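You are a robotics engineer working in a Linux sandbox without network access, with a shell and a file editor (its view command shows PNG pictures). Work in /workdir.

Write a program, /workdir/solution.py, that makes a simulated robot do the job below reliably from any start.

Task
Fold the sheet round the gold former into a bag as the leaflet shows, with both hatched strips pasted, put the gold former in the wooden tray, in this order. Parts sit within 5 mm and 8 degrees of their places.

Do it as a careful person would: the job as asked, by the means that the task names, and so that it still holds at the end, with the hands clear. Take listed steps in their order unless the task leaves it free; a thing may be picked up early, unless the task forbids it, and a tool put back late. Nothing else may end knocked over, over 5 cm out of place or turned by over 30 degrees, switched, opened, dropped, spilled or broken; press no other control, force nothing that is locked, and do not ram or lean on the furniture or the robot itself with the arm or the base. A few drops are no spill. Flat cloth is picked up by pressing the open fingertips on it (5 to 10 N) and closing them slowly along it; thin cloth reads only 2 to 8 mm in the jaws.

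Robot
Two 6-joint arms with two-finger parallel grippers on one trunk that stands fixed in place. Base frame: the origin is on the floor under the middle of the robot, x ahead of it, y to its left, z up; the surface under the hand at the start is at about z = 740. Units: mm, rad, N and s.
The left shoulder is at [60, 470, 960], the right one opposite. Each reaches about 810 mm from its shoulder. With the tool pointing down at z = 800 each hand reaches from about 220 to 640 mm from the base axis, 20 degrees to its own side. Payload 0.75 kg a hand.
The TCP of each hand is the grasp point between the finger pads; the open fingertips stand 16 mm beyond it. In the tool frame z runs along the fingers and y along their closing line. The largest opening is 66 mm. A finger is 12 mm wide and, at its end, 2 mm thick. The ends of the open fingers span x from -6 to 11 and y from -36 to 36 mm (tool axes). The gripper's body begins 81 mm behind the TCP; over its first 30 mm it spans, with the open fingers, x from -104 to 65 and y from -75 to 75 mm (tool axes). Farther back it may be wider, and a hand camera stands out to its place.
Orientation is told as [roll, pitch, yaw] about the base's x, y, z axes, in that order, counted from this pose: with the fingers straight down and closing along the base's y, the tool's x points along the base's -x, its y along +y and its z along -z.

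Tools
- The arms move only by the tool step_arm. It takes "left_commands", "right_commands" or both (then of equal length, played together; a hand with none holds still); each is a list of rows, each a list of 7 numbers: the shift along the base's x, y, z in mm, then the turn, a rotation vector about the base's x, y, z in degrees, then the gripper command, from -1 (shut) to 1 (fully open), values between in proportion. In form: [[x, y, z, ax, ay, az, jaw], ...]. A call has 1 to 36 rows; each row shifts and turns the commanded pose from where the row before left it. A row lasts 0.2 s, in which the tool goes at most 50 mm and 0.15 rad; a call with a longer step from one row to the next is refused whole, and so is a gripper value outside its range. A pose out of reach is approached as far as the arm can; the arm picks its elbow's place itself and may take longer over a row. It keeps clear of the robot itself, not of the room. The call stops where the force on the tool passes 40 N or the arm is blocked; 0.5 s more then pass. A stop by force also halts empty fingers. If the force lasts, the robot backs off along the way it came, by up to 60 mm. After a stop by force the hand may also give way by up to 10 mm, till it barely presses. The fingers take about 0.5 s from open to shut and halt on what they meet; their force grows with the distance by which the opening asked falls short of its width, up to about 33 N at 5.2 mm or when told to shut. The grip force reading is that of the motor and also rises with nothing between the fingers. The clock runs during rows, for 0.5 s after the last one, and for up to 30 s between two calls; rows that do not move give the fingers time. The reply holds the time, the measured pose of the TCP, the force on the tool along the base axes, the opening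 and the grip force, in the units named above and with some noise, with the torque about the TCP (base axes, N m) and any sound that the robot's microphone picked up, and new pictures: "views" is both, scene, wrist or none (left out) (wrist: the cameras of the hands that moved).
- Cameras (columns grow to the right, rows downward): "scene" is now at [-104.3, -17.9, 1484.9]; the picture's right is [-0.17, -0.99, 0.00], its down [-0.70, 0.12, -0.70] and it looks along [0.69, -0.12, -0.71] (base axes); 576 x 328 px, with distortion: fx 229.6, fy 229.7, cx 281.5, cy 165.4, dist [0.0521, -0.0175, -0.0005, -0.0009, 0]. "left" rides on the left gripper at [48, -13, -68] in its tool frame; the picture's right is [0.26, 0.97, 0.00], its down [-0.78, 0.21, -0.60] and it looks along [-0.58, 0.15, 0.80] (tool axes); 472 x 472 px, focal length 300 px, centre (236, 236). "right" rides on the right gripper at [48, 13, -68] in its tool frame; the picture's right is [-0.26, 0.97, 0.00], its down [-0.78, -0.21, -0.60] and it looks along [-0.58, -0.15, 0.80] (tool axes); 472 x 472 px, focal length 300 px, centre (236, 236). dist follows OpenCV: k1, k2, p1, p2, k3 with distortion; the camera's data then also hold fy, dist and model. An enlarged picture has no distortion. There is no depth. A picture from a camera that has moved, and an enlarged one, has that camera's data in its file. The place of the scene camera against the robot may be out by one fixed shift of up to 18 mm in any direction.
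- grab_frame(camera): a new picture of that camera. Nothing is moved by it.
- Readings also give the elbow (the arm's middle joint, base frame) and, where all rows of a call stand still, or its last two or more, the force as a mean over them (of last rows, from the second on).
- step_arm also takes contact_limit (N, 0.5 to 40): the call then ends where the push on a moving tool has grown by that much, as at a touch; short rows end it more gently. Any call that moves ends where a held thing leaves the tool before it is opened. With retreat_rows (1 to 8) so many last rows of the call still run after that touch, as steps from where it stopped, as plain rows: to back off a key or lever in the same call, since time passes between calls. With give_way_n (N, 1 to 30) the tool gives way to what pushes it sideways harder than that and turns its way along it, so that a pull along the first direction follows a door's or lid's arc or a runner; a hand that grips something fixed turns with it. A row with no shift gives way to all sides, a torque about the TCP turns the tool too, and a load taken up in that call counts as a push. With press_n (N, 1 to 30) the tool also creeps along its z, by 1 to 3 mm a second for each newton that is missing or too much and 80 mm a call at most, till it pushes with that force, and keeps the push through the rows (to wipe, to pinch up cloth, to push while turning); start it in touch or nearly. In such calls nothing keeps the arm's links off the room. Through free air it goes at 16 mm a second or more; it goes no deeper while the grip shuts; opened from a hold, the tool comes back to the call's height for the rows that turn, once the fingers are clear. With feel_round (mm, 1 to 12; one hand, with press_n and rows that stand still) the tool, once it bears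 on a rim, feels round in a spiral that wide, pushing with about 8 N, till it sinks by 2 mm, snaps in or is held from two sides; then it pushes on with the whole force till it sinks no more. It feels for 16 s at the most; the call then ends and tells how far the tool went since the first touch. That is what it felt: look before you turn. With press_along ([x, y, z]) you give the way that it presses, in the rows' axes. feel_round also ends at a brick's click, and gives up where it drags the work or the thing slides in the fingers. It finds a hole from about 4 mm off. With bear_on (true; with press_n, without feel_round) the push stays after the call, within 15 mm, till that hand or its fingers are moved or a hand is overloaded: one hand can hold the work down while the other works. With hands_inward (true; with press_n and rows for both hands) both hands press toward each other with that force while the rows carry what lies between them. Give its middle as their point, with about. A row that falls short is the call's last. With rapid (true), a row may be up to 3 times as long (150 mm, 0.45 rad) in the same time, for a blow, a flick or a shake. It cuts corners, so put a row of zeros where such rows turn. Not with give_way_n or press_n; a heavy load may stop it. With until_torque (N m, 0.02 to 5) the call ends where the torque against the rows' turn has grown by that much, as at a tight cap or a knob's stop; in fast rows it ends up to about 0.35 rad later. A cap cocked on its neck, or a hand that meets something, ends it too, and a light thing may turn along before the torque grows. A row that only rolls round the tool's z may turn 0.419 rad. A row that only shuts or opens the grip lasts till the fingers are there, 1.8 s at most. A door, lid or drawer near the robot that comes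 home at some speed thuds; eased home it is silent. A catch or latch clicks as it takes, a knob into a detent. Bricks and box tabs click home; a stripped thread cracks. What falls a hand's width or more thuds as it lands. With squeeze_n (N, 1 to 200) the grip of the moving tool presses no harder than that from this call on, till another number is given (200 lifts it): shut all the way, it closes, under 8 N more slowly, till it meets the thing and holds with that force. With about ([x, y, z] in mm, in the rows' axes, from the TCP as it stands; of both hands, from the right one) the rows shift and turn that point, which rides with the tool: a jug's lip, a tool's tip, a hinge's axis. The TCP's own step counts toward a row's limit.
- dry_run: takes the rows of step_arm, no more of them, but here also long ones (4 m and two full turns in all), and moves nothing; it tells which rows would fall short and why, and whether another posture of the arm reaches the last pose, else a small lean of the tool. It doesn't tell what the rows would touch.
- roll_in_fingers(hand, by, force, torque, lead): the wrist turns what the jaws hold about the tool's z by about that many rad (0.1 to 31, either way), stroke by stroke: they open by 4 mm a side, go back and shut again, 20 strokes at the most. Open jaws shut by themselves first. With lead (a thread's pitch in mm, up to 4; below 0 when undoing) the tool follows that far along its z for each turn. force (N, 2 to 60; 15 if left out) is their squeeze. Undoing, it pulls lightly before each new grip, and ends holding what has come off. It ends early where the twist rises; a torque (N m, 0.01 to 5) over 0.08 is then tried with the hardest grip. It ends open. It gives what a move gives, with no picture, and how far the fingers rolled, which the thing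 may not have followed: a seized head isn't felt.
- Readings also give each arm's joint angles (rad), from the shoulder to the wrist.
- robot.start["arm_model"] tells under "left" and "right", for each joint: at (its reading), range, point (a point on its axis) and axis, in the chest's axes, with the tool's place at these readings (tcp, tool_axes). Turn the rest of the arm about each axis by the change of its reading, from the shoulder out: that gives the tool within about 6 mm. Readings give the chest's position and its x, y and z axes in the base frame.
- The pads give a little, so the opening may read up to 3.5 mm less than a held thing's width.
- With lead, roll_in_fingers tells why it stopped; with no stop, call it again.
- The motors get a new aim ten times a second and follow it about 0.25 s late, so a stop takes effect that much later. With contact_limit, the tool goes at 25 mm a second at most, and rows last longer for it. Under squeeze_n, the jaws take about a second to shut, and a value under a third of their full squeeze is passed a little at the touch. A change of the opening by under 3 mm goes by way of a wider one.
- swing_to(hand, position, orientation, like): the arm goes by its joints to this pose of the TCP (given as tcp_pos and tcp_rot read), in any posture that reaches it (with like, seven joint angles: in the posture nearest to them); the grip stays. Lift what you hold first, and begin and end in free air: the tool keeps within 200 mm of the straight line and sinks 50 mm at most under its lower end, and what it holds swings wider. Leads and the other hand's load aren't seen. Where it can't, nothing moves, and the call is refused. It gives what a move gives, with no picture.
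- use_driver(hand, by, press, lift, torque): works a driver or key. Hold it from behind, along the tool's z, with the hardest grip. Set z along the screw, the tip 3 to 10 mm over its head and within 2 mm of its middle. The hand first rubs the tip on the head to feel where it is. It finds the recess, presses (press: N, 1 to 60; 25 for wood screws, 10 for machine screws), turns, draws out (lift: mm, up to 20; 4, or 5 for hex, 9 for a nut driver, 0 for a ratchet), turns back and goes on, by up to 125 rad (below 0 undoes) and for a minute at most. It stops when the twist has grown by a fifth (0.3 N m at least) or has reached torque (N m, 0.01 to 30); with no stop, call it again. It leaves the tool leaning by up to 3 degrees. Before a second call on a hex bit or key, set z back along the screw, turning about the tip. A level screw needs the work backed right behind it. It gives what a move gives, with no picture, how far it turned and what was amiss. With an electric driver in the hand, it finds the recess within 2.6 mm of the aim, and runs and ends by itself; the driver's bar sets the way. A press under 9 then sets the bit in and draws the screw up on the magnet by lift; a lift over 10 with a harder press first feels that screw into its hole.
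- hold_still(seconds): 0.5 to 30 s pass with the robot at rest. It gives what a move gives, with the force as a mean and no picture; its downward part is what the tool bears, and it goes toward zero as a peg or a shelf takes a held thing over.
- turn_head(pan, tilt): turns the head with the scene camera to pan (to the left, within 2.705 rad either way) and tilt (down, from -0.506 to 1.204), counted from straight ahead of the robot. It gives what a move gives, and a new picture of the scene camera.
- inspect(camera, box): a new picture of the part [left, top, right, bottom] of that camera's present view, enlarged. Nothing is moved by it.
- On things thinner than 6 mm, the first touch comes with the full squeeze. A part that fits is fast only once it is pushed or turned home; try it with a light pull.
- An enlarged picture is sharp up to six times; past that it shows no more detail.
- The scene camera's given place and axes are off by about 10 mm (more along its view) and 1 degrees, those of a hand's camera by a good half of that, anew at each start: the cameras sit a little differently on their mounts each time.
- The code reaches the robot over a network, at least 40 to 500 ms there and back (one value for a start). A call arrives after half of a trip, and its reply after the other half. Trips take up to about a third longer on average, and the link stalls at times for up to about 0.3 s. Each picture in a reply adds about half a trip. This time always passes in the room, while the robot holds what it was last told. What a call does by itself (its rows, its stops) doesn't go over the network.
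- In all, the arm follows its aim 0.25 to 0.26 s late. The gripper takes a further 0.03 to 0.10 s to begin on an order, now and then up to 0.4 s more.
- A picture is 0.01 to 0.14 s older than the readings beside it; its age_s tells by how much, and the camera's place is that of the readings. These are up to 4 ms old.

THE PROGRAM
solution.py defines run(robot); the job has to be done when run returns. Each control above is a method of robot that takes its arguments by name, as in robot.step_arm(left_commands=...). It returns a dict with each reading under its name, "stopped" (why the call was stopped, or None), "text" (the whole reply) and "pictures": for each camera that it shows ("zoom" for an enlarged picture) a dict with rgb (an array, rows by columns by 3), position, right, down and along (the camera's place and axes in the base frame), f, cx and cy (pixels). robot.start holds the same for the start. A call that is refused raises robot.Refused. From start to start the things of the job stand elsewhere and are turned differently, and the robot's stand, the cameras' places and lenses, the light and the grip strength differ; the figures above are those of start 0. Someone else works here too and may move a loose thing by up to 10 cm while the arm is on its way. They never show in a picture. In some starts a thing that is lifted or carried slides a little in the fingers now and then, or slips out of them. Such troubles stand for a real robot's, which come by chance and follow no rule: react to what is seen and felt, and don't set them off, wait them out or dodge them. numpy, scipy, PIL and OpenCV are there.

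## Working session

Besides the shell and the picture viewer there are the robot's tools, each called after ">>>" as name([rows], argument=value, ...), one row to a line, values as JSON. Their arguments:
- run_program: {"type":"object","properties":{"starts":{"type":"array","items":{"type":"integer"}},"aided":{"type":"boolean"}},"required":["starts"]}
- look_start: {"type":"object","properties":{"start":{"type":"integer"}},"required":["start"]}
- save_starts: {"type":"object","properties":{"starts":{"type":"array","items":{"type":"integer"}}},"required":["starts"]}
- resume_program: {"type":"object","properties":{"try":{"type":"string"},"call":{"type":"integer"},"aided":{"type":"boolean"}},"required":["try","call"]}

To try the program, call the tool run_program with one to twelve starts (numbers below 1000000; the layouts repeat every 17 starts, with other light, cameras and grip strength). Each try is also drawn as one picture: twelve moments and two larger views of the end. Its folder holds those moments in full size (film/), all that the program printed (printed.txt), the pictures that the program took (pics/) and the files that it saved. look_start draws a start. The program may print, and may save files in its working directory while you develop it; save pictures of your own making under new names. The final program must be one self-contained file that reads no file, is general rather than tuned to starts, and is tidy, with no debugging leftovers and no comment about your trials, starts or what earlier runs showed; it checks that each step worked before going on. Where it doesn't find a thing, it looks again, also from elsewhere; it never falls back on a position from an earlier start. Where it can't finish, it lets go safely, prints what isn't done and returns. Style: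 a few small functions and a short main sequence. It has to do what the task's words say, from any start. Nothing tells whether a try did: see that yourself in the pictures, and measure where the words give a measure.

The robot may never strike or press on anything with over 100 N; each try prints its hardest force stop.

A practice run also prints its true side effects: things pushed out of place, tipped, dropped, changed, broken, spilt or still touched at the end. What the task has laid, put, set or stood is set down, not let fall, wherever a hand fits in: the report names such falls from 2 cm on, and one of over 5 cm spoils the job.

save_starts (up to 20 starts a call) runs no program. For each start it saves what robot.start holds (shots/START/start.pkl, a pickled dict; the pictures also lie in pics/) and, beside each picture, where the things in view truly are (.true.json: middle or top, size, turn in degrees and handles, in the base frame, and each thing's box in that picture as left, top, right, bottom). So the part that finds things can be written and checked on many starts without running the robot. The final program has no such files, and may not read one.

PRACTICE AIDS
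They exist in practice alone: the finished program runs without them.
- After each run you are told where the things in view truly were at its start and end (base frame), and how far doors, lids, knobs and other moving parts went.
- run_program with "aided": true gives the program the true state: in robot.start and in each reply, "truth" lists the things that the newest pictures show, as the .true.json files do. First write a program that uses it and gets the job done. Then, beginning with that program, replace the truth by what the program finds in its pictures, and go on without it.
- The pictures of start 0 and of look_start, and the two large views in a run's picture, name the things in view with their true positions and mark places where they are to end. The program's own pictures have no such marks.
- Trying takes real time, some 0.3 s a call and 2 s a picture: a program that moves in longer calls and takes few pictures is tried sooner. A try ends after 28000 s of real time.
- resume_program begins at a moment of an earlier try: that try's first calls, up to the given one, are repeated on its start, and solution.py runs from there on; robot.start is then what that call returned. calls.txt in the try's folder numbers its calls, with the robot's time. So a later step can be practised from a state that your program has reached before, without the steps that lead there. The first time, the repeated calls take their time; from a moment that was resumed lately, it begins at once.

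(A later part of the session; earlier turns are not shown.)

```bash
cd /workdir && sed -n 1,520p /tmp/final.py
```

```text
"""Folds the scored sheet round the gold former into a pasted bag, then puts the former in the wooden tray.

The arms are soft and their readings are off, so they are first gauged against the cameras. All places come from
pictures, by laying wire models on their edges. Units are mm, rad and N unless a docstring says degrees.
"""
from contextlib import suppress
from functools import partial

import cv2
import numpy as np
from scipy.spatial import cKDTree
from scipy.spatial.distance import cdist
from scipy.spatial.transform import Rotation

TABLE = 740.0
SHOULDER = {'left': np.array([60.0, 470.0, 960.0]), 'right': np.array([60.0, -470.0, 960.0])}
SENSE = {'left': -1.0, 'right': 1.0}
UPPER, UPPER_BEND, FORE, HAND = 305.9, 0.196, 300.0, 200.0
LIMITS = np.array([[-3.054, 3.054], [-1.815, 1.221], [0.035, 3.106], [-3.054, 3.054], [-1.832, 2.199], [-3.054, 3.054]])
DOWN = np.diag([-1.0, 1.0, -1.0])
FLANGE = np.array([[0.0, 0, 1], [0, 1, 0], [-1, 0, 0]])
U, Z = np.array([1.0, 0.0, 0.0]), np.array([0.0, 0.0, 1.0])


class Trouble(Exception):
    """A step that could not be done."""


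# ---------------------------------------------------------------- kinematics, for one pose or for arrays of them

def rot(v):
    return Rotation.from_rotvec(v).as_matrix()


def rotvec(m):
    return Rotation.from_matrix(m).as_rotvec()


def about(axis, angle):
    m, i, j = np.zeros(np.shape(angle) + (3, 3)), (axis + 1) % 3, (axis + 2) % 3
    m[..., axis, axis], m[..., j, i], m[..., i, j] = 1, np.sin(angle), -np.sin(angle)
    m[..., i, i] = m[..., j, j] = np.cos(angle)
    return m


rx, ry, rz = (partial(about, axis) for axis in range(3))


def turned(r, v):
    return (r @ np.asarray(v, float)[..., None])[..., 0]


def unit(v):
    v = np.asarray(v, float)
    return v / np.linalg.norm(v)


def wrap(a):
    return (a + np.pi) % (2 * np.pi) - np.pi


def links(side, q):
    """Elbow, wrist, and the axes of the arm's plane, of the rolled forearm and of the tool."""
    s, q = SENSE[side], np.moveaxis(q, -1, 0)
    plane = rz(s * q[0])
    elbow = SHOULDER[side] + UPPER * (plane @ ry(q[1] + UPPER_BEND))[..., 2]
    forearm = plane @ ry(q[1] + q[2] - np.pi / 2) @ rx(s * q[3])
    return elbow, elbow + FORE * forearm[..., 0], plane, forearm, forearm @ ry(q[4]) @ rx(s * q[5]) @ FLANGE


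def forward(side, q):
    _, wrist, _, _, r = links(side, q)
    return wrist + HAND * r[..., 2], r


def joint_axes(side, q):
    """A point on each joint's axis (the last one is the TCP), and the axes."""
    s, (elbow, wrist, plane, forearm, r) = SENSE[side], links(side, q)
    shoulder = np.broadcast_to(SHOULDER[side], elbow.shape)
    return (np.stack([shoulder, shoulder, elbow, wrist, wrist, wrist + HAND * r[..., 2]], -2),
            np.stack([s * plane[..., 2], plane[..., 1], plane[..., 1], s * forearm[..., 0], forearm[..., 1],
                      s * r[..., 2]], -2))


def inverse(side, p, r, bend=1.0):
    """Joint angles for a tool pose, with the wrist bent one way (1) or the other (-1); NaN if it is too far."""
    s, w = SENSE[side], p - HAND * r[..., 2] - SHOULDER[side]
    d = np.linalg.norm(w, axis=-1)
    d = np.where((d > 50) & (d < UPPER + FORE - 1), d, np.nan)
    bearing, rise = np.arctan2(w[..., 1], w[..., 0]), np.arcsin(w[..., 2] / d)
    lean = np.pi / 2 - rise - np.arccos((UPPER ** 2 + d * d - FORE ** 2) / (2 * UPPER * d))
    dip = np.arccos((FORE ** 2 + d * d - UPPER ** 2) / (2 * FORE * d)) - rise
    m = np.moveaxis(np.swapaxes(rz(bearing) @ ry(dip), -1, -2) @ r @ FLANGE.T, (-2, -1), (0, 1))
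    return np.stack([s * bearing, lean - UPPER_BEND, dip + np.pi / 2 - lean + UPPER_BEND,
                     s * np.arctan2(bend * m[1, 0], -bend * m[2, 0]), bend * np.arccos(np.clip(m[0, 0], -1, 1)),
                     s * np.arctan2(bend * m[0, 1], bend * m[0, 2])], -1)


def gravity(side, q):
    """The torque (N m) that the arm's own weight puts on each joint."""
    at, axes = joint_axes(side, q)
    torque = np.zeros(np.shape(q))
    for n, mass, share in ((2, 0.79, 0.7), (3, 0.73, 0.63), (5, 0.72, 0.48)):
        lever = (1 - share) * at[..., n - 1:n, :] + share * at[..., n:n + 1, :] - at[..., :n, :]
        torque[..., :n] += mass * 9.81e-3 * (lever[..., 0] * axes[..., :n, 1] - lever[..., 1] * axes[..., :n, 0])
    return torque


def leeway(q):
    """How far (rad) a posture is from the joints' ends, from a straight elbow and from a straight wrist."""
    ends = np.minimum(q - LIMITS[:, 0], LIMITS[:, 1] - q).min(-1)
    return np.nan_to_num(np.min([ends, q[..., 2] - 0.36, np.abs(q[..., 4]) - 0.14], 0) - 0.03, nan=-1)


def read_pose(reply, side):
    return (np.array(reply[side + '_tcp_pos'], float),
            Rotation.from_euler('xyz', reply[side + '_tcp_rot']).as_matrix() @ DOWN)


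def read_joints(reply, side):
    return np.delete(np.array(reply[side + '_joint angles'], float), 2)


# ---------------------------------------------------------------- the arms

TCP, TIP = np.zeros(3), np.array([0.0, 0.0, 16.0])
SAG = np.array([0, 3.4, 2.0, 11, 4, 0]) * 1e-3
FRICTION = np.array([3.0, 10.0, 7.5, 3.0, 4.2, 4.2]) * 1e-3
LOAD_FRICTION = np.array([0, 1.45, 0, 0, 0, 0]) * 1e-3
SOFTNESS = np.array([4, 3.85, 4, 11, 12, 40]) * 1e-3


def swing(*postures):
    """Joint path through postures, straight in the joints."""
    path = []
    for q0, q1 in zip(postures, postures[1:]):
        n = int(np.ceil(max(np.linalg.norm((q1 - q0) * [14, 14, 10, 7.5, 7.5, 7]), 1)))
        path += [q0 + (q1 - q0) * k / n for k in range(1, n + 1)]
    return path


class Arm:
    """One arm: maps true tool poses to joint readings, and leads the command by the joints' sag and friction."""

    def __init__(self, side, reply):
        self.side = side
        self.errors = np.zeros(13)  # joint zero errors, flex under load, turn and shift of the camera on its mount
        self.sent = read_pose(reply, side)
        self.read(reply)
        self.aim = self.q
        self.jaw = self.width
        self.push = np.zeros(3)  # the force (N) that the fingertips are to put on what they touch
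        view, (p, r) = View(reply['pictures'][side]), self.sent
        self.mount = (view.pos - p) @ r, r.T @ view.axes
        self.sense = np.zeros(6)  # the way that each joint last went
        self.lag = np.zeros(12)  # bias and extra friction of the joints, learned as the arm moves
        self.doubt = np.diag(np.r_[[0.003] * 6, 0.25 * FRICTION] ** 2)

    def read(self, reply):
        joints = read_joints(reply, self.side)
        q = inverse(self.side, *read_pose(reply, self.side), np.copysign(1, joints[4]))
        self.q = q if np.abs(q - joints).max() < 0.05 else joints
        self.width = reply[self.side + '_width']
        self.force = np.array(reply[self.side + '_wrist_force'], float)

    def slip(self, q, errors):
        return errors[:6] + errors[6] * gravity(self.side, q)

    def pose(self, q=None, point=TIP, errors=None):
        q = self.q if q is None else q
        p, r = forward(self.side, q + self.slip(q, self.errors if errors is None else errors))
        return p + r @ point, r

    def camera(self, q, errors):
        """Place and axes of the hand camera; without joint readings, in the tool's axes."""
        p, r = (TCP, np.eye(3)) if q is None else self.pose(q, TCP, errors)
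        return p + r @ (self.mount[0] + errors[10:]), r @ rot(errors[7:10]) @ self.mount[1]

    def bearing(self, place):
        d = place[..., :2] - SHOULDER[self.side][:2]
        return np.degrees(np.arctan2(d[..., 1], d[..., 0]))

    def solve(self, p, r, point=TIP, bend=None):
        """Joint readings that truly put this point of the tool at p; NaN where the arm has no leeway."""
        q = inverse(self.side, p - r @ point, r, bend or np.sign(self.aim[4]))
        q = wrap(q - self.slip(q, self.errors))
        return np.where(leeway(q)[..., None] > 0, q, np.nan)

    def line(self, *poses, point=TIP, step=8.0, turn=0.09):
        """Joint path through (place, orientation) pairs on straight lines."""
        path, (p0, r0) = [], self.pose(self.aim, point)
        for p1, r1 in poses:
            spin = rotvec(r1 @ r0.T)
            n = int(np.ceil(max(np.linalg.norm(p1 - p0) / step, np.linalg.norm(spin) / turn, 1)))
            path += [self.solve(p0 + (p1 - p0) * k / n, rot(spin * k / n) @ r0, point) for k in range(1, n + 1)]
            p0, r0 = p1, r1
        if not np.abs(np.diff([self.aim] + path, axis=0)).max() < 1.0:
            raise Trouble(f'the {self.side} arm does not reach {np.round(p0)}')
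        return path

    def rows(self, path, ease):
        """Rows that lead each joint by its friction. With ease the lead is dropped at the end, so nothing creeps on."""
        rows, held, sense = [], self.aim.copy(), np.zeros(6)
        for q in path + path[-1:] * 2:
            going = np.abs(q - held) > 0.12 * FRICTION
            sense[going], held[going] = np.sign(q - held)[going], q[going]
            rows += self.rows_to(q, sense)
        self.aim, self.sense = path[-1], sense
        return rows + (self.rows_to(self.aim, 0) if ease else [])

    def rows_to(self, q, sense):
        load, (at, axes) = gravity(self.side, q), joint_axes(self.side, q)
        lead = sense * (FRICTION + LOAD_FRICTION * np.abs(load) + self.lag[6:]) - SAG * load - self.lag[:6]
        p, r = forward(self.side, q + lead + SOFTNESS * (np.cross(axes, at[5] - at) @ self.push) / 1000)
        shift, spin = p - self.sent[0], rotvec(r @ self.sent[1].T)
        n = int(max(np.linalg.norm(shift) / 49, np.linalg.norm(spin) / 0.147)) + 1
        self.sent = p, r
        return [[*(shift / n).tolist(), *np.degrees(spin / n).tolist(), self.jaw_command()]] * n

    def jaw_command(self):
        return float(np.clip(self.jaw / 33 - 1, -1, 1))

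    def learn(self, before):
        """Kalman update of the lag model from where a free move came to rest."""
        travel = np.abs(self.q - before)
        moved = (self.sense != 0) & (travel > 0.003)
        h = np.hstack([np.eye(6), -np.diag(self.sense)])[moved]
        fresh = 0.35 + min(1.0, 2 * travel.max())
        self.doubt += np.diag((fresh * np.r_[[0.0015] * 6, 0.05 * FRICTION]) ** 2)
        gain = self.doubt @ h.T @ np.linalg.inv(h @ self.doubt @ h.T + 0.001 ** 2 * np.eye(len(h)))
        self.lag += gain @ np.clip(self.q - self.aim, -0.01, 0.01)[moved]
        self.lag = np.clip(self.lag, np.r_[[-0.015] * 6, -0.5 * FRICTION], np.r_[[0.015] * 6, FRICTION])
        self.doubt -= gain @ h @ self.doubt


class Rig:
    """Both arms and the calls that move them."""

    def __init__(self, robot):
        self.robot = robot
        self.left, self.right = Arm('left', robot.start), Arm('right', robot.start)

    def set_posture(self, arm, q):
        """Lets the robot take a posture by its joints; the commanded pose is then known exactly."""
        p, r = forward(arm.side, q)
        arm.read(self.robot.swing_to(hand=arm.side, position=p.tolist(), like=np.insert(q, 2, 0).tolist(),
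                                     orientation=Rotation.from_matrix(r @ DOWN).as_euler('xyz').tolist()))
        arm.sent, arm.aim = (p, r), arm.q

    def play(self, paths, free=True, ease=True, **options):
        """Runs joint paths, given by arm, together. free says that they end touching nothing."""
        before = {arm: arm.q for arm in paths}
        rows = {arm: arm.rows(path, ease) for arm, path in paths.items()}
        count = max(map(len, rows.values()))
        for r in rows.values():
            r += [[0.0] * 6 + r[-1][6:]] * (count - len(r))
        for part in np.array_split(np.arange(count), (count + 35) // 36):
            commands = {arm.side + '_commands': [r[k] for k in part] for arm, r in rows.items()}
            reply = self.robot.step_arm(**commands, **options)
            self.left.read(reply)
            self.right.read(reply)
            if reply['stopped']:
                for arm in paths:
                    arm.sent, arm.aim = read_pose(reply, arm.side), arm.q
                raise Trouble(reply['stopped'])
        for arm in paths:
            if np.abs(arm.q - arm.aim).max() > 0.2:
                self.set_posture(arm, arm.q)
                raise Trouble(f'the {arm.side} arm left its path')
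            if free:
                arm.learn(before[arm])
                arm.aim = arm.q
        return reply

    def move(self, arm, *poses, point=TIP, step=8.0, turn=0.09, within=None, **options):
        """Moves on straight lines; with within, corrects the end until the point is that near (mm)."""
        reply = self.play({arm: arm.line(*poses, point=point, step=step, turn=turn)}, **options)
        for _ in range(2 if within else 0):
            if np.linalg.norm(arm.pose(point=point)[0] - poses[-1][0]) > within:
                reply = self.play({arm: arm.line(poses[-1], point=point)}, **options)
        return reply

    def grip(self, arm, opening, **options):
        arm.jaw = opening
        arm.read(self.robot.step_arm(**{arm.side + '_commands': [[0.0] * 6 + [arm.jaw_command()]] * 5}, **options))
        return arm.width


def hand(heading, tilt, roll=0.0):
    """Tool orientation (degrees): the fingers lean from straight down toward heading, rolled about their own axis."""
    return rz(np.radians(heading)) @ ry(-np.radians(tilt)) @ rz(np.radians(roll)) @ DOWN


# ---------------------------------------------------------------- pictures

class View:
    """An undistorted picture with its camera's place and the colour measures that the fits use."""

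    def __init__(self, picture):
        self.rgb = np.asarray(picture['rgb'])
        self.pos = np.array(picture['position'], float)
        axes = np.array([picture['right'], picture['down'], picture['along']], float).T
        self.axes = rot(rotvec(axes))
        self.f, self.centre = float(picture['f']), np.array([picture['cx'], picture['cy']]) - 0.5
        im = cv2.GaussianBlur(self.rgb.astype(np.float32), (0, 0), 0.8)
        top, low = im.max(2), im.min(2)
        pale = (top - low < 0.35 * top) & (top > 0.45 * np.percentile(top, 95))
        white = np.median(im[pale], axis=0) if pale.sum() > 200 else np.full(3, 150.0)
        r, g, b = np.moveaxis(im / white.astype(np.float32), 2, 0)
        self.light = np.log((r + g + b) / 3 + 0.25)
        self.yellow = ((r + g) / 2 - b) / ((r + g) / 2 + 0.08)
        self.tint = (r + g) / 2 - b
        self.hue = (r - g) / np.maximum(r - b, 0.02)
        self.blue = b - r > 0.35 * (b + 0.08)
        self.dark = (np.maximum(r, b) < 0.42) & (self.yellow < 0.25)
        self.gold = (self.yellow > 0.33) & (self.hue < 0.38)
        self.wood = (self.yellow > 0.17) & (self.hue > 0.44) & (self.hue < 0.8) & ~self.dark

    def project(self, points, pos=None, axes=None):
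        d = (np.asarray(points) - (self.pos if pos is None else pos)) @ (self.axes if axes is None else axes)
        return self.centre + self.f * d[..., :2] / np.maximum(d[..., 2:], 1.0)

    def ray(self, pixel):
        d = (np.asarray(pixel, float) - self.centre) / self.f
        return np.concatenate([d, np.ones(d.shape[:-1] + (1,))], -1) @ self.axes.T

    def on_level(self, pixel, z):
        d = self.ray(pixel)
        return self.pos + d * (z - self.pos[2]) / d[..., 2:]

    def inside(self, pixel, margin=2):
        h, w = self.light.shape
        return ((pixel > margin) & (pixel < [w - 1 - margin, h - 1 - margin])).all(-1)

    def sample(self, image, pixel):
        pixel = np.atleast_2d(np.asarray(pixel, np.float32))
        grid = np.clip(pixel.reshape(pixel.shape[0], -1, 2), -9, 9999)
        out = cv2.remap(image.astype(np.float32), grid, None, cv2.INTER_LINEAR, borderMode=cv2.BORDER_REPLICATE)
        return out.reshape(pixel.shape[:-1])


WHITE, GOLD, WOOD = range(3)
COLOUR, PAPER, LINE, FOLD = range(4)  # kinds of edges


def find_edges(view, pixel, normal, kind, reach):
    """For each model point, up to three offsets along its normal at which the picture has an edge of its kind."""
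    steps = np.arange(-reach - 4, reach + 5)
    grid = pixel[:, None] + steps[None, :, None] * normal[:, None]
    light, tint = view.sample(view.light, grid), view.sample(view.tint, grid)
    blocked = (view.sample(view.dark, grid) > 0.5) | ~view.inside(grid, 0)

    def at(a, k):
        return a[:, 4 + k:a.shape[1] - 4 + k]
    dims = (at(light, -1) - at(light, 1) + at(light, -2) - at(light, 2)) / 2
    pales = (at(tint, -1) - at(tint, 1) + at(tint, -2) - at(tint, 2)) / 2
    ridge = np.minimum(at(light, -2) + at(light, -3), at(light, 2) + at(light, 3)) / 2 - at(light, 0)
    score = np.choose(kind[:, None], [pales / 0.07, np.maximum(dims - pales, -0.6 * dims) / 0.035,
                                      ridge / 0.025, np.abs(dims) / 0.04])
    covered = np.any([at(blocked, k) for k in range(-4, 5)], 0)
    peak = (score[:, 1:-1] > score[:, :-2]) & (score[:, 1:-1] >= score[:, 2:]) & ~covered[:, 1:-1]
    height = np.where(peak, score[:, 1:-1], 0)
    best = np.argsort(-height, 1)[:, :3]
    a, b, c = (np.take_along_axis(score, best + k, 1) for k in range(3))
    offset = best + 1 - reach + np.clip(0.5 * (a - c) / np.minimum(a - 2 * b + c, -1e-6), -0.5, 0.5)
    height = np.take_along_axis(height, best, 1)
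    offset[(height < 1) | (height < 0.4 * height[:, :1])] = np.nan
    return offset, ~covered[:, reach]


def hidden(points, eye, polygons):
    """Which points lie behind one of the flat convex polygons, seen from the eye."""
    ray = points - eye
    length = np.linalg.norm(ray, axis=1)
    out = np.zeros(len(points), bool)
    for p in polygons:
        n = np.cross(p[1] - p[0], p[2] - p[1])
        t = ((p[0] - eye) @ n) / (ray @ n + 1e-9)
        inward = np.cross(n, np.roll(p, -1, 0) - p)
        within = ((eye + t[:, None] * ray) @ inward.T > (p * inward).sum(1)).all(1)
        out |= within & (t > 0) & ((1 - t) * length > 0.6)
    return out


def paint(view, model, state, *camera):
    """The colours that a model would show in a view."""
    image = np.zeros(view.light.shape, np.uint8)
    for body, colour in model.layers(model.corners(state), view.pos):
        cv2.fillConvexPoly(image, cv2.convexHull(np.round(view.project(body, *camera)).astype(np.int32)), colour)
    return image


class Fit:
    """Lays a wire model on the edges of one picture.

    The unknowns are the model's state and six numbers that correct the camera (turn about a pivot, shift).
    spread is their prior standard deviation; a zero keeps one fixed.
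    """

    def __init__(self, view, model, state, spread, turn=0.0, shift=0.0, pivot=None):
        self.view, self.model = view, model
        self.prior = np.r_[state, np.zeros(6)]
        self.x = self.prior.copy()
        self.spread = np.r_[np.broadcast_to(spread, len(state)), [turn] * 3, [shift] * 3]
        self.free = np.flatnonzero(self.spread)
        self.pivot = view.pos if pivot is None else pivot
        self.share, self.count = 0.0, 0
        self.information = np.zeros((len(self.x), len(self.x)))

    @property
    def state(self):
        return self.x[:-6].copy()

    def camera(self, x=None):
        x = self.x if x is None else x
        r = rot(x[-6:-3])
        return self.pivot + r @ (self.view.pos - self.pivot) + x[-3:], r @ self.view.axes

    def samples(self, kinds):
        """Points along the visible edges, as weights on the model's corners, with pixel, outward normal and kind."""
        view, (pos, axes) = self.view, self.camera()
        corners = self.model.corners(self.state)
        weights, ahead, middle, kind = [], [], [], []
        for i, j, k, inner in self.model.edges(corners, pos):
            if k in kinds:
                size = view.f / max(np.linalg.norm((corners[i] + corners[j]) / 2 - pos), 80)
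                n = int(np.clip(np.linalg.norm(corners[j] - corners[i]) * size / 6, 1, 40))
                w = np.zeros((n, len(corners)))
                w[:, j] = (np.arange(n) + 0.7) / (n + 0.4)
                w[:, i] = 1 - w[:, j]
                weights.append(w)
                ahead += [unit(corners[j] - corners[i])] * n
                middle += [inner] * n
                kind += [k] * n
        weights = np.vstack(weights)
        points = weights @ corners
        pixel = view.project(points, pos, axes)
        normal = (view.project(points + ahead, pos, axes) - pixel)[:, ::-1] * [1, -1]
        normal /= np.linalg.norm(normal, axis=1, keepdims=True) + 1e-9
        inward = view.project(0.98 * points + 0.02 * np.array(middle), pos, axes) - pixel
        normal *= np.where((normal * inward).sum(1) > 0, -1, 1)[:, None]
        seen = view.inside(pixel) & ((points - pos) @ axes[:, 2] > 25)
        seen &= ~hidden(points, pos, self.model.faces(corners))
        return weights[seen], pixel[seen], normal[seen], np.array(kind)[seen]

    def centre_on(self, mask, bodies, reach):
        """Shifts the camera so that the image of these convex bodies covers the mask best."""
        view, (pos, axes) = self.view, self.camera()
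        shape = np.zeros(np.array(mask.shape) // 4 + 2 * (reach // 4), np.float32)
        for body in bodies:
            hull = cv2.convexHull(np.round(view.project(body, pos, axes) / 4 + reach // 4).astype(np.int32))
            cv2.fillConvexPoly(shape, hull, 1.0)
        votes = np.where(mask, 1, np.where(view.dark, 0, -1)).astype(np.float32)
        votes = cv2.resize(votes, (mask.shape[1] // 4, mask.shape[0] // 4), interpolation=cv2.INTER_AREA)
        score = cv2.matchTemplate(shape, votes, cv2.TM_CCORR)
        offsets = np.abs(np.arange(len(score)) - reach // 4)
        best = cv2.minMaxLoc(score - 0.2 * (offsets + offsets[:, None]))[3]
        shift = 4 * (np.array(best) - reach // 4)
        depth = (np.vstack(bodies).mean(0) - pos) @ axes[:, 2]
        self.x[-3:] += axes[:, :2] @ shift * depth / view.f
        return self

    def refine(self, reaches, kinds=(COLOUR, PAPER, LINE, FOLD)):
        for reach in reaches:
            weights, pixel, normal, kind = self.samples(kinds)
            if len(pixel) < 6:
                self.share, self.count = 0.0, 0
                break
            offsets, clear = find_edges(self.view, pixel, normal, kind, reach)

            def moved(x):
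                now = self.view.project(weights @ self.model.corners(x[:-6]), *self.camera(x))
                return ((now - pixel) * normal).sum(1)
            steps = np.diag(self.spread)[self.free]
            slope = np.array([moved(self.x + 0.01 * s) * 100 for s in steps]).reshape(len(steps), len(pixel)).T
            pull = (self.prior - self.x)[self.free] / self.spread[self.free]
            d = np.zeros(len(steps))
            for scale in np.geomspace(reach, max(1.0, reach / 5), 6):
                miss = np.nan_to_num(offsets - (slope @ d)[:, None], nan=1e3)
                miss = miss[np.arange(len(miss)), np.abs(miss).argmin(1)]
                w = 1 / (1 + (miss / scale) ** 2) ** 2 / (4 + scale ** 2)
                normal_matrix = slope.T @ (slope * w[:, None])
                d += np.linalg.solve(normal_matrix + np.eye(len(d)), slope.T @ (w * miss) + pull - d)
            self.x += d @ steps
            self.count = int((np.abs(miss) < self.model.SLACK).sum())
            self.share = self.count / max(clear.sum(), 1)
            self.information[np.ix_(self.free, self.free)] = normal_matrix / np.outer(*[self.spread[self.free]] * 2)
        return self

    def scan(self, k, values):
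        """The value of one unknown at which the edges that it moves, and the gold that it hides, suit the picture best."""
        view, support = self.view, []
        votes = np.where(view.dark, 0, np.clip((view.yellow - 0.25) / 0.15, -1, 1))
        for value in values:
            self.x[k] = value
            moving = (self.model.corners(self.state + (np.arange(len(self.state)) == k))
                      != self.model.corners(self.state)).any(1)
            weights, pixel, normal, kind = self.samples((PAPER,))
            offsets, clear = find_edges(view, pixel, normal, kind, 5)
            hit = np.exp(-0.5 * (np.nan_to_num(offsets, nan=9) / 2) ** 2).max(1)
            gold = paint(view, self.model, self.state, *self.camera()) == GOLD
            support.append((hit - 0.4)[(weights @ moving > 0.25) & clear].sum() + votes[gold].sum() / 40)
        self.x[k] = self.prior[k] = values[np.argmax(support)]
        return self.x[k]


# ---------------------------------------------------------------- the sheet and the former

# State of the work: the sheet's place, the former's place on it, and the nine crease angles.
(X, Y, YAW, FORMER_U, FORMER_V, FORMER_YAW, L_SIDE, L_BACK, L_TUCK, L_POINT,
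 R_SIDE, R_BACK, R_TUCK, R_POINT, BOTTOM) = range(15)
FLAT = np.r_[np.zeros(6), np.radians([11.4, 6.4, 0, 0, 11.4, 6.4, 0, 0, 20])]
BOX_FACES = [(0, 1, 3, 2), (4, 6, 7, 5), (0, 4, 5, 1), (2, 3, 7, 6), (0, 2, 6, 4), (1, 5, 7, 3)]


def box(us, vs, zs):
    return np.array([[u, v, z] for u in us for v in vs for z in zs], float)


def outline(corners, faces, eye):
```

```bash
cd /workdir && sed -n 520,1000p /tmp/final.py
```

```text
def outline(corners, faces, eye):
    """The edges of a convex body that border its image."""
    sides = set()
    for face in faces:
        p = corners[list(face)]
        if np.cross(p[1] - p[0], p[2] - p[1]) @ (eye - p[0]) > 0:
            sides ^= {tuple(sorted(e)) for e in zip(face, face[1:] + face[:1])}
    return sides


BLOCK, HANDLE = box((-77.3, 92.7), (-49, 49), (1, 49)), box((92.7, 144.7), (-14, 14), (11, 39))


def back_to_front(parts, eye):
    return sorted(parts, key=lambda part: -np.linalg.norm(part[0].mean(0) - eye))


class Work:
    """Wire model of sheet and former. Sheet axes: u toward the handle, v to its left, z up from the table."""
    SLACK = 1.5  # pixels by which an edge may miss and still count

    @staticmethod
    def place(state, points):
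        return np.asarray(points, float) @ rz(state[YAW]).T + [state[X], state[Y], TABLE]

    @staticmethod
    def wing(state, sign):
        """Root, outward direction and inner normal of the side flap and of the back flap on one side."""
        k = L_SIDE if sign > 0 else R_SIDE
        root, out = np.array([0, sign * 50.0, 0.5]), []
        for angle in (state[k], state[k] + state[k + 1]):
            along = np.array([0, sign * np.cos(angle), np.sin(angle)])
            out.append((root, along, np.array([0, -sign * np.sin(angle), np.cos(angle)])))
            root = root + along * (50.0 if sign > 0 else 51.3)
        return out

    @staticmethod
    def bottom(state, a, v=0.0):
        return np.array([-81.4 - a * np.cos(state[BOTTOM]), v, 0.5 + a * np.sin(state[BOTTOM])])

    def corners(self, state):
        former = np.vstack([BLOCK, HANDLE]) @ rz(state[FORMER_YAW]).T + [state[FORMER_U], state[FORMER_V], 0]
        p = [[-81.4, -50, 0.5], [81.5, -50, 0.5], [81.5, 50, 0.5], [-81.4, 50, 0.5]]
        p += [self.bottom(state, a, v) for a, v in ((0, 49), (48, 32), (48, -32), (0, -49))]
        for sign, k in ((1, L_TUCK), (-1, R_TUCK)):
            (r1, a1, n1), (r2, a2, n2) = self.wing(state, sign)
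            p += [r1 - 78.6 * U, r2 - 78.6 * U, r2 + 81.5 * U, r1 + 81.5 * U]
            p += [r2 - 77 * U, r2 + 61.3 * a2 - 77 * U, r2 + 61.3 * a2 + 81.5 * U, r2 + 81.5 * U]
            d = 30 * (n1 * np.sin(state[k]) - U * np.cos(state[k])) - 78.6 * U
            p += [r1 + 1.5 * a1 - 78.6 * U, r1 + 13 * a1 + d, r2 - 13 * a1 + d, r2 - 1.5 * a1 - 78.6 * U]
            d = 34 * (n2 * np.sin(state[k + 1]) - U * np.cos(state[k + 1])) - 80 * U
            p += [r2 + a2 - 80 * U, r2 + 18.5 * a2 + d, r2 + 48.5 * a2 + d, r2 + 49 * a2 - 80 * U]
        p += [r2 + b * a2 + a * U + 0.5 * n2 for a, b in ((-70.5, 42.5), (-70.5, 58.8), (76, 58.8), (76, 42.5))]
        p += [self.bottom(state, a, v) + 0.5 * Z for a, v in ((22.3, 30.2), (40.3, 30.2), (40.3, -30.2), (22.3, -30.2))]
        return self.place(state, np.vstack([former, p]))

    def faces(self, corners):
        solids = [corners[k + np.array(f)] for k in (0, 8) for f in BOX_FACES]
        return solids + list(corners[16:56].reshape(-1, 4, 3))

    @staticmethod
    def panels(corners, eye):
        """Middle and inner normal of each panel, and how squarely its inner side faces the eye."""
        panels = corners[16:].reshape(-1, 4, 3)
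        middle = panels.mean(1)
        normal = np.cross(panels[:, 1] - panels[:, 0], panels[:, 2] - panels[:, 1])
        normal *= (np.array([1, 1, -1, -1, -1, -1, 1, 1, 1, 1, 1, 1]) / np.linalg.norm(normal, axis=1))[:, None]
        return middle, normal, ((eye - middle) * normal).sum(1) / np.linalg.norm(eye - middle, axis=1)

    def layers(self, corners, eye):
        """The convex parts with their colours, from back to front."""
        outer = corners[16:].reshape(-1, 4, 3)[self.panels(corners, eye)[2] < 0]
        return back_to_front([(corners[:8], GOLD), (corners[8:16], WOOD)], eye) + [(panel, WHITE) for panel in outer]

    def edges(self, corners, eye):
        out = [(i, j, COLOUR, corners[:8].mean(0)) for i, j in outline(corners, BOX_FACES, eye)]
        middle, normal, facing = self.panels(corners, eye)
        for k, cut in enumerate(((), (0, 1, 2)) + ((2,), (1, 2), (0, 1, 2), (0, 1, 2)) * 2):
            out += [(16 + 4 * k + e, 17 + 4 * k + e, PAPER, middle[k]) for e in cut]
        for k, parent in ((1, 0), (3, 2), (4, 2), (5, 3), (7, 6), (8, 6), (9, 7)):
            if facing[k] * facing[parent] < 0:
                kind = PAPER
            else:
                kind = LINE if normal[k] @ normal[parent] > 0.9 else FOLD
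            out.append((16 + 4 * k, 19 + 4 * k, kind, middle[k]))
        for k in (10, 11):
            if facing[k] > 0.3:
                out += [(16 + 4 * k + e, 16 + 4 * k + (e + 1) % 4, LINE, middle[k]) for e in range(4)]
        return out


WORK = Work()


class Solids:
    """Wire model of a thing made of convex bodies (points, faces, colour), to be found by the colour of the first.

    Its state is x, y and yaw; level is the height of its origin.
    """
    SLACK = 2.2

    def __init__(self, *bodies, level=TABLE):
        self.points = np.vstack([body[0] for body in bodies])
        self.level, self.bodies, self.colour, first = level, [], bodies[0][2], 0
        for points, faces, colour in bodies:
            self.bodies.append((slice(first, first + len(points)), [tuple(first + k for k in f) for f in faces], colour))
            first += len(points)

    def corners(self, state):
        return self.points @ rz(state[2]).T + [state[0], state[1], self.level]

    def faces(self, corners):
        return [corners[list(f)] for _, faces, colour in self.bodies if colour != self.colour for f in faces]

    def layers(self, corners, eye):
        return back_to_front([(corners[part], colour) for part, _, colour in self.bodies], eye)

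    def edges(self, corners, eye):
        return [(i, j, COLOUR, corners[part].mean(0)) for part, faces, colour in self.bodies if colour == self.colour
                for i, j in outline(corners, faces, eye)]


def cylinder(radius, low, high, colour, n=24):
    a = 2 * np.pi * np.arange(n) / n
    points = np.array([[radius * np.cos(t), radius * np.sin(t), z] for z in (low, high) for t in a])
    walls = [(k, (k + 1) % n, n + (k + 1) % n, n + k) for k in range(n)]
    return points, walls + [tuple(range(n - 1, -1, -1)), tuple(range(n, 2 * n))], colour


def wrapped_former(mouth=81.5):
    """The former, covered by paper up to the mouth."""
    return Solids((box((mouth, 92.7), (-49, 49), (1, 49)), BOX_FACES, GOLD), (HANDLE, BOX_FACES, WOOD),
                  (box((-80, mouth), (-50, 50), (0, 50)), BOX_FACES, WHITE))


FINGER = np.array([[x[k], y[k], (-30, 16.1)[k]] for x in ((-18, -1.9), (17.6, 8.2))
                   for y in ((37.7, 33.4), (55, 35.2)) for k in (0, 1)])
FINGERS = Solids((FINGER, BOX_FACES, None), (FINGER[[2, 3, 0, 1, 6, 7, 4, 5]] * [1, -1, 1], BOX_FACES, None), level=0)
FORMER = Solids((BLOCK, BOX_FACES, GOLD), (HANDLE, BOX_FACES, WOOD))
TRAY = Solids((box((-144, 144), (-74, 74), (0, 20)), BOX_FACES, WOOD))
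HOLDER = Solids(cylinder(40, 0, 7, WOOD), cylinder(29, 7, 74, WOOD), cylinder(19, 74, 144, WHITE))


# ---------------------------------------------------------------- finding things, and tying cameras and arms together

class Eye:
    """The scene camera, turned to the table once. It gives enlarged pictures round a place."""

    def __init__(self, robot):
        self.robot = robot
        self.picture = robot.turn_head(pan=0.2, tilt=0.9)['pictures']['scene']
        self.whole = View(self.picture)
        self.errors = np.zeros(6)

    def camera(self, _, errors):
        return self.whole.pos + errors[3:], rot(errors[:3]) @ self.whole.axes

    def look(self, place, width):
        whole, (pos, axes) = self.whole, self.camera(None, self.errors)
        n = (whole.project(place, pos, axes) - whole.centre) / whole.f
        k1, k2 = self.picture.get('dist', (0, 0))[:2]
        size = np.array(whole.light.shape[::-1])
        half = size / 2 * np.clip(width * whole.f / ((place - pos) @ axes[:, 2]) / size[0], 1 / 6, 1)
        middle = np.clip(whole.centre + whole.f * n * (1 + k1 * (n @ n) + k2 * (n @ n) ** 2), half, size - half)
        reply = self.robot.inspect(camera='scene', box=[int(k) for k in np.r_[middle - half, middle + half]])
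        view = View(reply['pictures']['zoom'])
        view.pos, view.axes = pos, axes
        return view


def locate(view, model, yaws):
    """How well (0 to 1) the image of a model on the table can cover a patch of its colour, and where."""
    mask = (view.gold if model.colour == GOLD else view.wood).astype(np.uint8)
    mask = cv2.morphologyEx(cv2.morphologyEx(mask, cv2.MORPH_OPEN, np.ones((2, 2))), cv2.MORPH_CLOSE, np.ones((3, 3)))
    count, labels, stats, middles = cv2.connectedComponentsWithStats(mask)
    best = 0.0, np.zeros(3)
    for k in range(1, count):
        target = view.on_level(middles[k], TABLE + 25)[:2]
        if stats[k, cv2.CC_STAT_AREA] < 80 or not (190 < target[0] < 720 and -520 < target[1] < 700):
            continue
        patch = labels == k
        for yaw in yaws:
            trial = np.r_[target, yaw]
            for _ in range(2):
                m = cv2.moments((paint(view, model, trial) == model.colour).astype(np.uint8))
                if m['m00']:
                    trial[:2] += target - view.on_level(np.array([m['m10'], m['m01']]) / m['m00'], TABLE + 25)[:2]
            image = paint(view, model, trial)
            right = np.where(image == model.colour, patch, (image == WOOD) & view.wood)
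            score = np.count_nonzero(right) / np.count_nonzero(patch | (image != WHITE))
            if score > best[0]:
                best = score, trial
    return best


class Survey:
    """Finds the errors of arms and cameras from sightings of the work, which lies still at each of its stations."""
    ARM = np.r_[0.03, 0.03, 0.03, 0.045, 0.05, 0.08, 0.0015, [0.008] * 3, [7.0] * 3]
    EYE = np.r_[[0.015] * 3, [12.0] * 3]
    NOISE = np.r_[[0.0015] * 3, [0.3] * 3]

    def __init__(self, rig, eye):
        self.parts = {rig.left: np.arange(13), rig.right: np.arange(13, 26), eye: np.arange(26, 32)}
        self.spread = np.r_[self.ARM, self.ARM, self.EYE]
        self.prior, self.x = np.zeros(32), np.zeros(32)
        self.sightings = []
        self.solve()

    @property
    def station(self):
        return self.x[-3:].copy()

    def new_station(self, state, spread):
        self.prior, self.x = np.r_[self.prior, state[:3]], np.r_[self.x, state[:3]]
        self.spread = np.r_[self.spread, spread]

    def add(self, carrier, q, fit):
        """Takes in a fit of the work, or of the fingers, that had only the camera free."""
        doubt = np.linalg.inv(fit.information[-6:, -6:] + 1e-6 * np.eye(6)) + np.diag(self.NOISE ** 2)
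        weight = np.linalg.cholesky(np.linalg.inv(doubt)).T
        used = np.r_[self.parts[carrier], np.arange(-3, 0) + len(self.x)]
        state = fit.state if fit.model is WORK else None
        self.sightings.append((used, partial(self.miss, carrier, q, state, *fit.camera(), fit.pivot, weight)))
        self.solve()

    @staticmethod
    def miss(carrier, q, state, pos, axes, pivot, weight, x):
        p, r = carrier.camera(q, x[:-3])
        if state is not None:
            turn = rz(state[YAW] - x[-1])
            p, r = turn @ (p - [x[-3], x[-2], 0]) + [state[X], state[Y], 0], turn @ r
        turn = axes @ r.T
        return weight @ np.r_[rotvec(turn), pos + turn @ (pivot - p) - pivot]

    def solve(self):
        for _ in range(2):
            matrix, pull = np.eye(len(self.x)), (self.prior - self.x) / self.spread
            for used, miss in self.sightings:
                m = miss(self.x[used])
                slope = np.array([miss(self.x[used] + s) - m for s in np.diag(1e-3 * self.spread[used])]) * 1e3
                trust = 1 / (1 + m @ m / 20)
                matrix[np.ix_(used, used)] += trust * slope @ slope.T
                pull[used] -= trust * slope @ m
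            self.x += np.linalg.solve(matrix, pull) * self.spread
        for carrier, used in self.parts.items():
            carrier.errors = self.x[used]


def sight_work(view, state, turn, shift, pivot=None):
    """Fits the camera to the work at a known state, from a rough start if need be."""
    fits = [Fit(view, WORK, state, 0, turn, shift, pivot).refine((16, 8), (COLOUR,)).refine((8, 5, 3))]
    for reaches in ((12, 6), (40, 20, 10)):
        if fits[-1].share < 0.8:
            fit = Fit(view, WORK, state, 0, turn, shift, pivot).centre_on(view.gold, [WORK.corners(state)[:8]], 80)
            fits.append(fit.refine(reaches, (COLOUR,)).refine((12, 6, 4, 3)))
    return max(fits, key=lambda f: f.share)


def sight_fingers(arm, pictures):
    """Fits the hand camera to the open fingers, which stay sharp in the mean of several pictures."""
    view = View(dict(pictures[0], rgb=np.mean([p['rgb'] for p in pictures], 0).astype(np.uint8)))
    view.pos, view.axes = arm.camera(None, arm.errors)
    view.tint, view.dark = -0.7 * np.exp(view.light), np.zeros_like(view.dark)
    fits = [Fit(view, FINGERS, np.zeros(3), 0, 0.004, 6, np.zeros(3)).refine(reaches)
            for reaches in ((45, 20, 10, 5), (16, 8, 5))]
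    return max(fits, key=lambda f: f.count)


# ---------------------------------------------------------------- keeping clear

OPEN = 66.0
HAND_BODY = np.vstack([box((-18, 25), np.linspace(-76, 76, 7), (-73, -100)),
                       box((45, 65), (-25, 0, 25), (-66, -111)),
                       box((-115, -85, -55), (-25, 0, 25), (-93, -140)),
                       box((-30, 30), (0,), (-130, -165, -200, -230)),
                       box((-15, 15), (-28, 28), (-130, -165, -200, -230))])
FINGER_BODY = np.vstack([box((-4, 10), (1,), (16,)), box((-12, 17), (3, 13), (-10,)), box((-26, 31), (6, 27), (-45,))])
DECK_FRONT, DECK_TOP = 180.0, 842.0
HOLDER_INSET = 220.0  # how far the holder stands behind the table's front edge


def hand_points(jaw):
    finger = FINGER_BODY + [0, jaw / 2, 0]
    return np.vstack([finger, finger * [1, -1, 1], HAND_BODY])


def carried(pose, points):
    """Points that ride with a pose, or with each of an array of poses."""
    return pose[0][..., None, :] + points @ np.swapaxes(pose[1], -1, -2)


def frame(station):
    """The pose of a thing that lies on the table at x, y and yaw."""
    return station[..., :3] * [1, 1, 0] + TABLE * Z, rz(station[..., YAW])


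def outside(*gaps):
    """Distance from a body, given how far each point lies beyond each of its bounds."""
    gaps = np.array(gaps)
    return np.sqrt((np.maximum(gaps, 0) ** 2).sum(0)) + np.minimum(gaps.max(0), 0)


class Way:
    """The poses that one point of a hand runs through in the base frame, with the jaws at some opening."""

    def __init__(self, places, turns, jaw, point):
        self.places, self.turns, self.jaw, self.point = places, turns, jaw, point

    def __getitem__(self, part):
        return Way(self.places[part], self.turns[part], self.jaw, self.point)

    def poses(self):
        return zip(self.places, self.turns)


class Stroke:
    """A way in the axes of the work. Heading, tilt and roll hold for all of its places, or are given for each."""

    def __init__(self, places, heading, tilt, roll=0, jaw=OPEN, point=TIP):
        self.places, self.jaw, self.point = np.array(places, float), jaw, np.array(point, float)
        self.turns = np.broadcast_to(hand(heading, tilt, roll), (len(self.places), 3, 3))

    def at(self, station):
        base = frame(station)
        return Way(carried(base, self.places), base[1][..., None, :, :] @ self.turns, self.jaw, self.point)

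    def riding(self, stations):
        """The way at the first of a row of stations, whose end then goes along with the work to the others."""
        way = self.at(stations)
        return Way(np.concatenate([way.places[..., 0, :-1, :], way.places[..., -1, :]], -2),
                   np.concatenate([way.turns[..., 0, :-1, :, :], way.turns[..., -1, :, :]], -3), self.jaw, self.point)


class Room:
    """What stands round the work: holder with bottle, tray, the leaflet and other things at the back."""

    def __init__(self):
        self.holder = self.tray = np.array([-500.0, 0, 0])  # out of the way until they have been seen
        self.back = 540.0

    def gaps(self, points, floor=5):
        """Distance of each point from the nearest of these things, with the tray filled up to floor."""
        x, y, z = np.moveaxis(points - TABLE * Z, -1, 0)
        across = np.hypot(x - self.holder[0], y - self.holder[1])
        local = np.abs((points[..., :2] - self.tray[:2]) @ rz(self.tray[2])[:2, :2])
        rim = outside(local[..., 0] - 142, local[..., 1] - 72)
        return np.min([outside(across - 40, z - 7), outside(across - 29, z - 74), outside(across - 22, z - 144),
                       outside(np.abs(rim) - 3, z - 20), outside(rim, z - floor),
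                       outside(self.back + 0.3 * z - x, -60 - y, z - 280), outside(self.back + 130 - x, z - 180),
                       outside(x - DECK_FRONT, z + TABLE - DECK_TOP)], axis=0)

    def hand_gap(self, arm, q, jaw):
        """Distance of a hand from these things and from the robot's deck, and of its body from the table."""
        shape = hand_points(jaw)
        points, read = carried(arm.pose(q, TCP), shape), carried(forward(arm.side, q), shape)
        deck = outside(read[..., 0] - DECK_FRONT, read[..., 2] - DECK_TOP)
        table = np.where(shape[:, 2] < -50, points[..., 2] - TABLE, np.inf)
        return np.min([self.gaps(points), deck, table], axis=(0, -1))

    def rate(self, arm, way, bend):
        """How comfortably (mm of room, the joints' leeway counted alike) an arm gets as far as each pose of a way."""
        q = arm.solve(way.places, way.turns, way.point, bend)
        smooth = np.logical_and.accumulate((np.abs(np.diff(q, axis=-2, prepend=q[..., :1, :])) < 1.6).all(-1), -1)
        room, q = np.full(smooth.shape, -99.0), q[smooth]
        room[smooth] = np.minimum(100 * leeway(q), self.hand_gap(arm, q, way.jaw))
        return np.minimum.accumulate(room, -1)

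    def best(self, arm, strokes, stations):
        """The room that an arm has for the best of several strokes, at each of an array of stations of the work."""
        return np.max([self.rate(arm, s.at(stations), bend)[..., -1] for s in strokes for bend in (1, -1)], 0)

    def inset(self, point, stations):
        """How far a point of the work lies behind the table's front edge."""
        return carried(frame(stations), np.array([point]))[..., 0, X] - self.holder[X] + HOLDER_INSET

    def clearance(self, shape, stations):
        gaps = self.gaps(carried(frame(stations), shape), floor=20)
        return np.minimum(gaps.min(-1), self.inset((15, 0, 0), stations) - 35)


def raised(arm, q, height):
    """The posture q with its wrist lifted to a height, and drawn in where it would be out of reach."""
    wrist = links(arm.side, q)[1] - SHOULDER[arm.side]
    wrist[2] = max(wrist[2], height - SHOULDER[arm.side][2])
    far = np.linalg.norm(wrist[:2])
    wrist[:2] *= np.clip(far, 240, np.sqrt(560 ** 2 - wrist[2] ** 2)) / far
    return np.r_[inverse(arm.side, SHOULDER[arm.side] + wrist - HAND * Z, DOWN)[:3], q[3:]]


# ---------------------------------------------------------------- the robot at its table

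PLACE = np.array([10, 10, 0.1])
ALL_YAWS = np.radians(np.arange(-180, 180, 5))


class Bench:
    """Arms, scene camera and what is known of the things on the table."""

    def __init__(self, robot):
        self.robot, self.rig, self.room = robot, Rig(robot), Room()
        self.left, self.right = self.arms = self.rig.left, self.rig.right
        self.move, self.grip = self.rig.move, self.rig.grip
        self.work = FLAT.copy()
        for arm in self.arms:
            self.rig.set_posture(arm, self.rest(1))
        self.eye = Eye(robot)
        self.survey = self.brace = None

    def at(self, *point):
        """A point given in the sheet's axes."""
        return WORK.place(self.work, point)

    def toward(self, *direction):
        return rz(self.work[YAW]) @ direction

    @staticmethod
    def rest(bend):
        return np.array([0, -0.3, 1.8, 0, 1.3 if bend > 0 else -0.5, 0])

    def gap(self, arm, q):
        """Distance of a hand from everything, the other hand and the level of the work's top included."""
        other = self.right if arm is self.left else self.left
        points = carried(arm.pose(q, TCP), hand_points(OPEN))
        return min(self.room.hand_gap(arm, q, OPEN), points[:, 2].min() - WORK.corners(self.work)[:, 2].max(),
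                   cdist(points, carried(other.pose(point=TCP), hand_points(other.jaw))).min() - 15)

    def travel(self, arm, goal, margin=25.0, **options):
        """Takes the arm through free air to a posture, over the things on the table where need be."""
        arm.push = np.zeros(3)
        if goal[4] * arm.aim[4] < 0:
            self.park(arm)
            self.rig.set_posture(arm, self.rest(goal[4]))
        out, down = self.way_up(arm, arm.aim, margin), self.way_up(arm, goal, margin)[::-1]
        wanted = min(margin, self.gap(arm, out[-1]) - 3, self.gap(arm, down[0]) - 3)
        routes = [[]] + [[raised(arm, out[-1], h), raised(arm, down[0], h)] for h in (1050, 1130, 1240)]
        routes.append([routes[-1][0], self.rest(goal[4]), routes[-1][1]])
        lacks = [max(wanted - min(self.gap(arm, q) for q in swing(out[-1], *route, down[0])), 0) for route in routes]
        if min(lacks) > margin / 2:
            raise Trouble(f'no clear way for the {arm.side} arm')
        return self.rig.play({arm: swing(*out, *routes[np.argmin(lacks)], *down)}, **options)

    def way_up(self, arm, q, margin):
        """Postures that take the hand up from q, edging away from what is near, until it is in the clear."""
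        way, (p, r) = [q], arm.pose(q)
        steps = np.array([[0, 0, 20], [8, 0, 20], [0, 8, 20], [-8, 0, 20], [0, -8, 20]])
        while len(way) < 10 and self.gap(arm, way[-1]) < margin + 15:
            higher = arm.solve(p + steps, r, bend=np.sign(q[4]))
            near = np.flatnonzero(np.abs(higher - way[-1]).max(1) < 1)
            if not len(near):
                break
            k = near[np.minimum(self.room.hand_gap(arm, higher[near], OPEN), 15).argmax()]
            way.append(higher[k])
            p = p + steps[k]
        return way

    def park(self, *arms):
        for arm in arms or self.arms:
            if np.abs(arm.aim - self.rest(arm.aim[4])).max() > 0.1:
                self.travel(arm, self.rest(arm.aim[4]))

    def choose(self, arm, ways, bends=(1, -1)):
        """Room, number and wrist bend of the best of some ways: roomy enough, early in the list, bent as the arm is."""
        options = [(self.room.rate(arm, way, bend)[-1], k, bend) for k, way in enumerate(ways) for bend in bends]
        return max(options, key=lambda o: min(o[0], 15) - o[1] / len(ways) + 1.5 * o[2] * np.sign(arm.aim[4]))

    def approach(self, arm, ways, bends=(1, -1)):
        """Picks one of several ways, takes the hand to its first pose and returns its number."""
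        room, k, bend = self.choose(arm, ways, bends)
        if room < -8:
            raise Trouble(f'no room for the {arm.side} hand')
        arm.jaw = ways[k].jaw
        self.travel(arm, arm.solve(ways[k].places[0], ways[k].turns[0], ways[k].point, bend))
        return k

    def follow(self, arm, way, **options):
        return self.move(arm, *way.poses(), point=way.point, **options)

    def lift(self, arm, *shift):
        """Ends a push and draws the hand away by a shift in the sheet's axes."""
        arm.push, (p, r) = np.zeros(3), arm.pose(arm.aim)
        self.move(arm, (p + self.toward(*shift), r))
```

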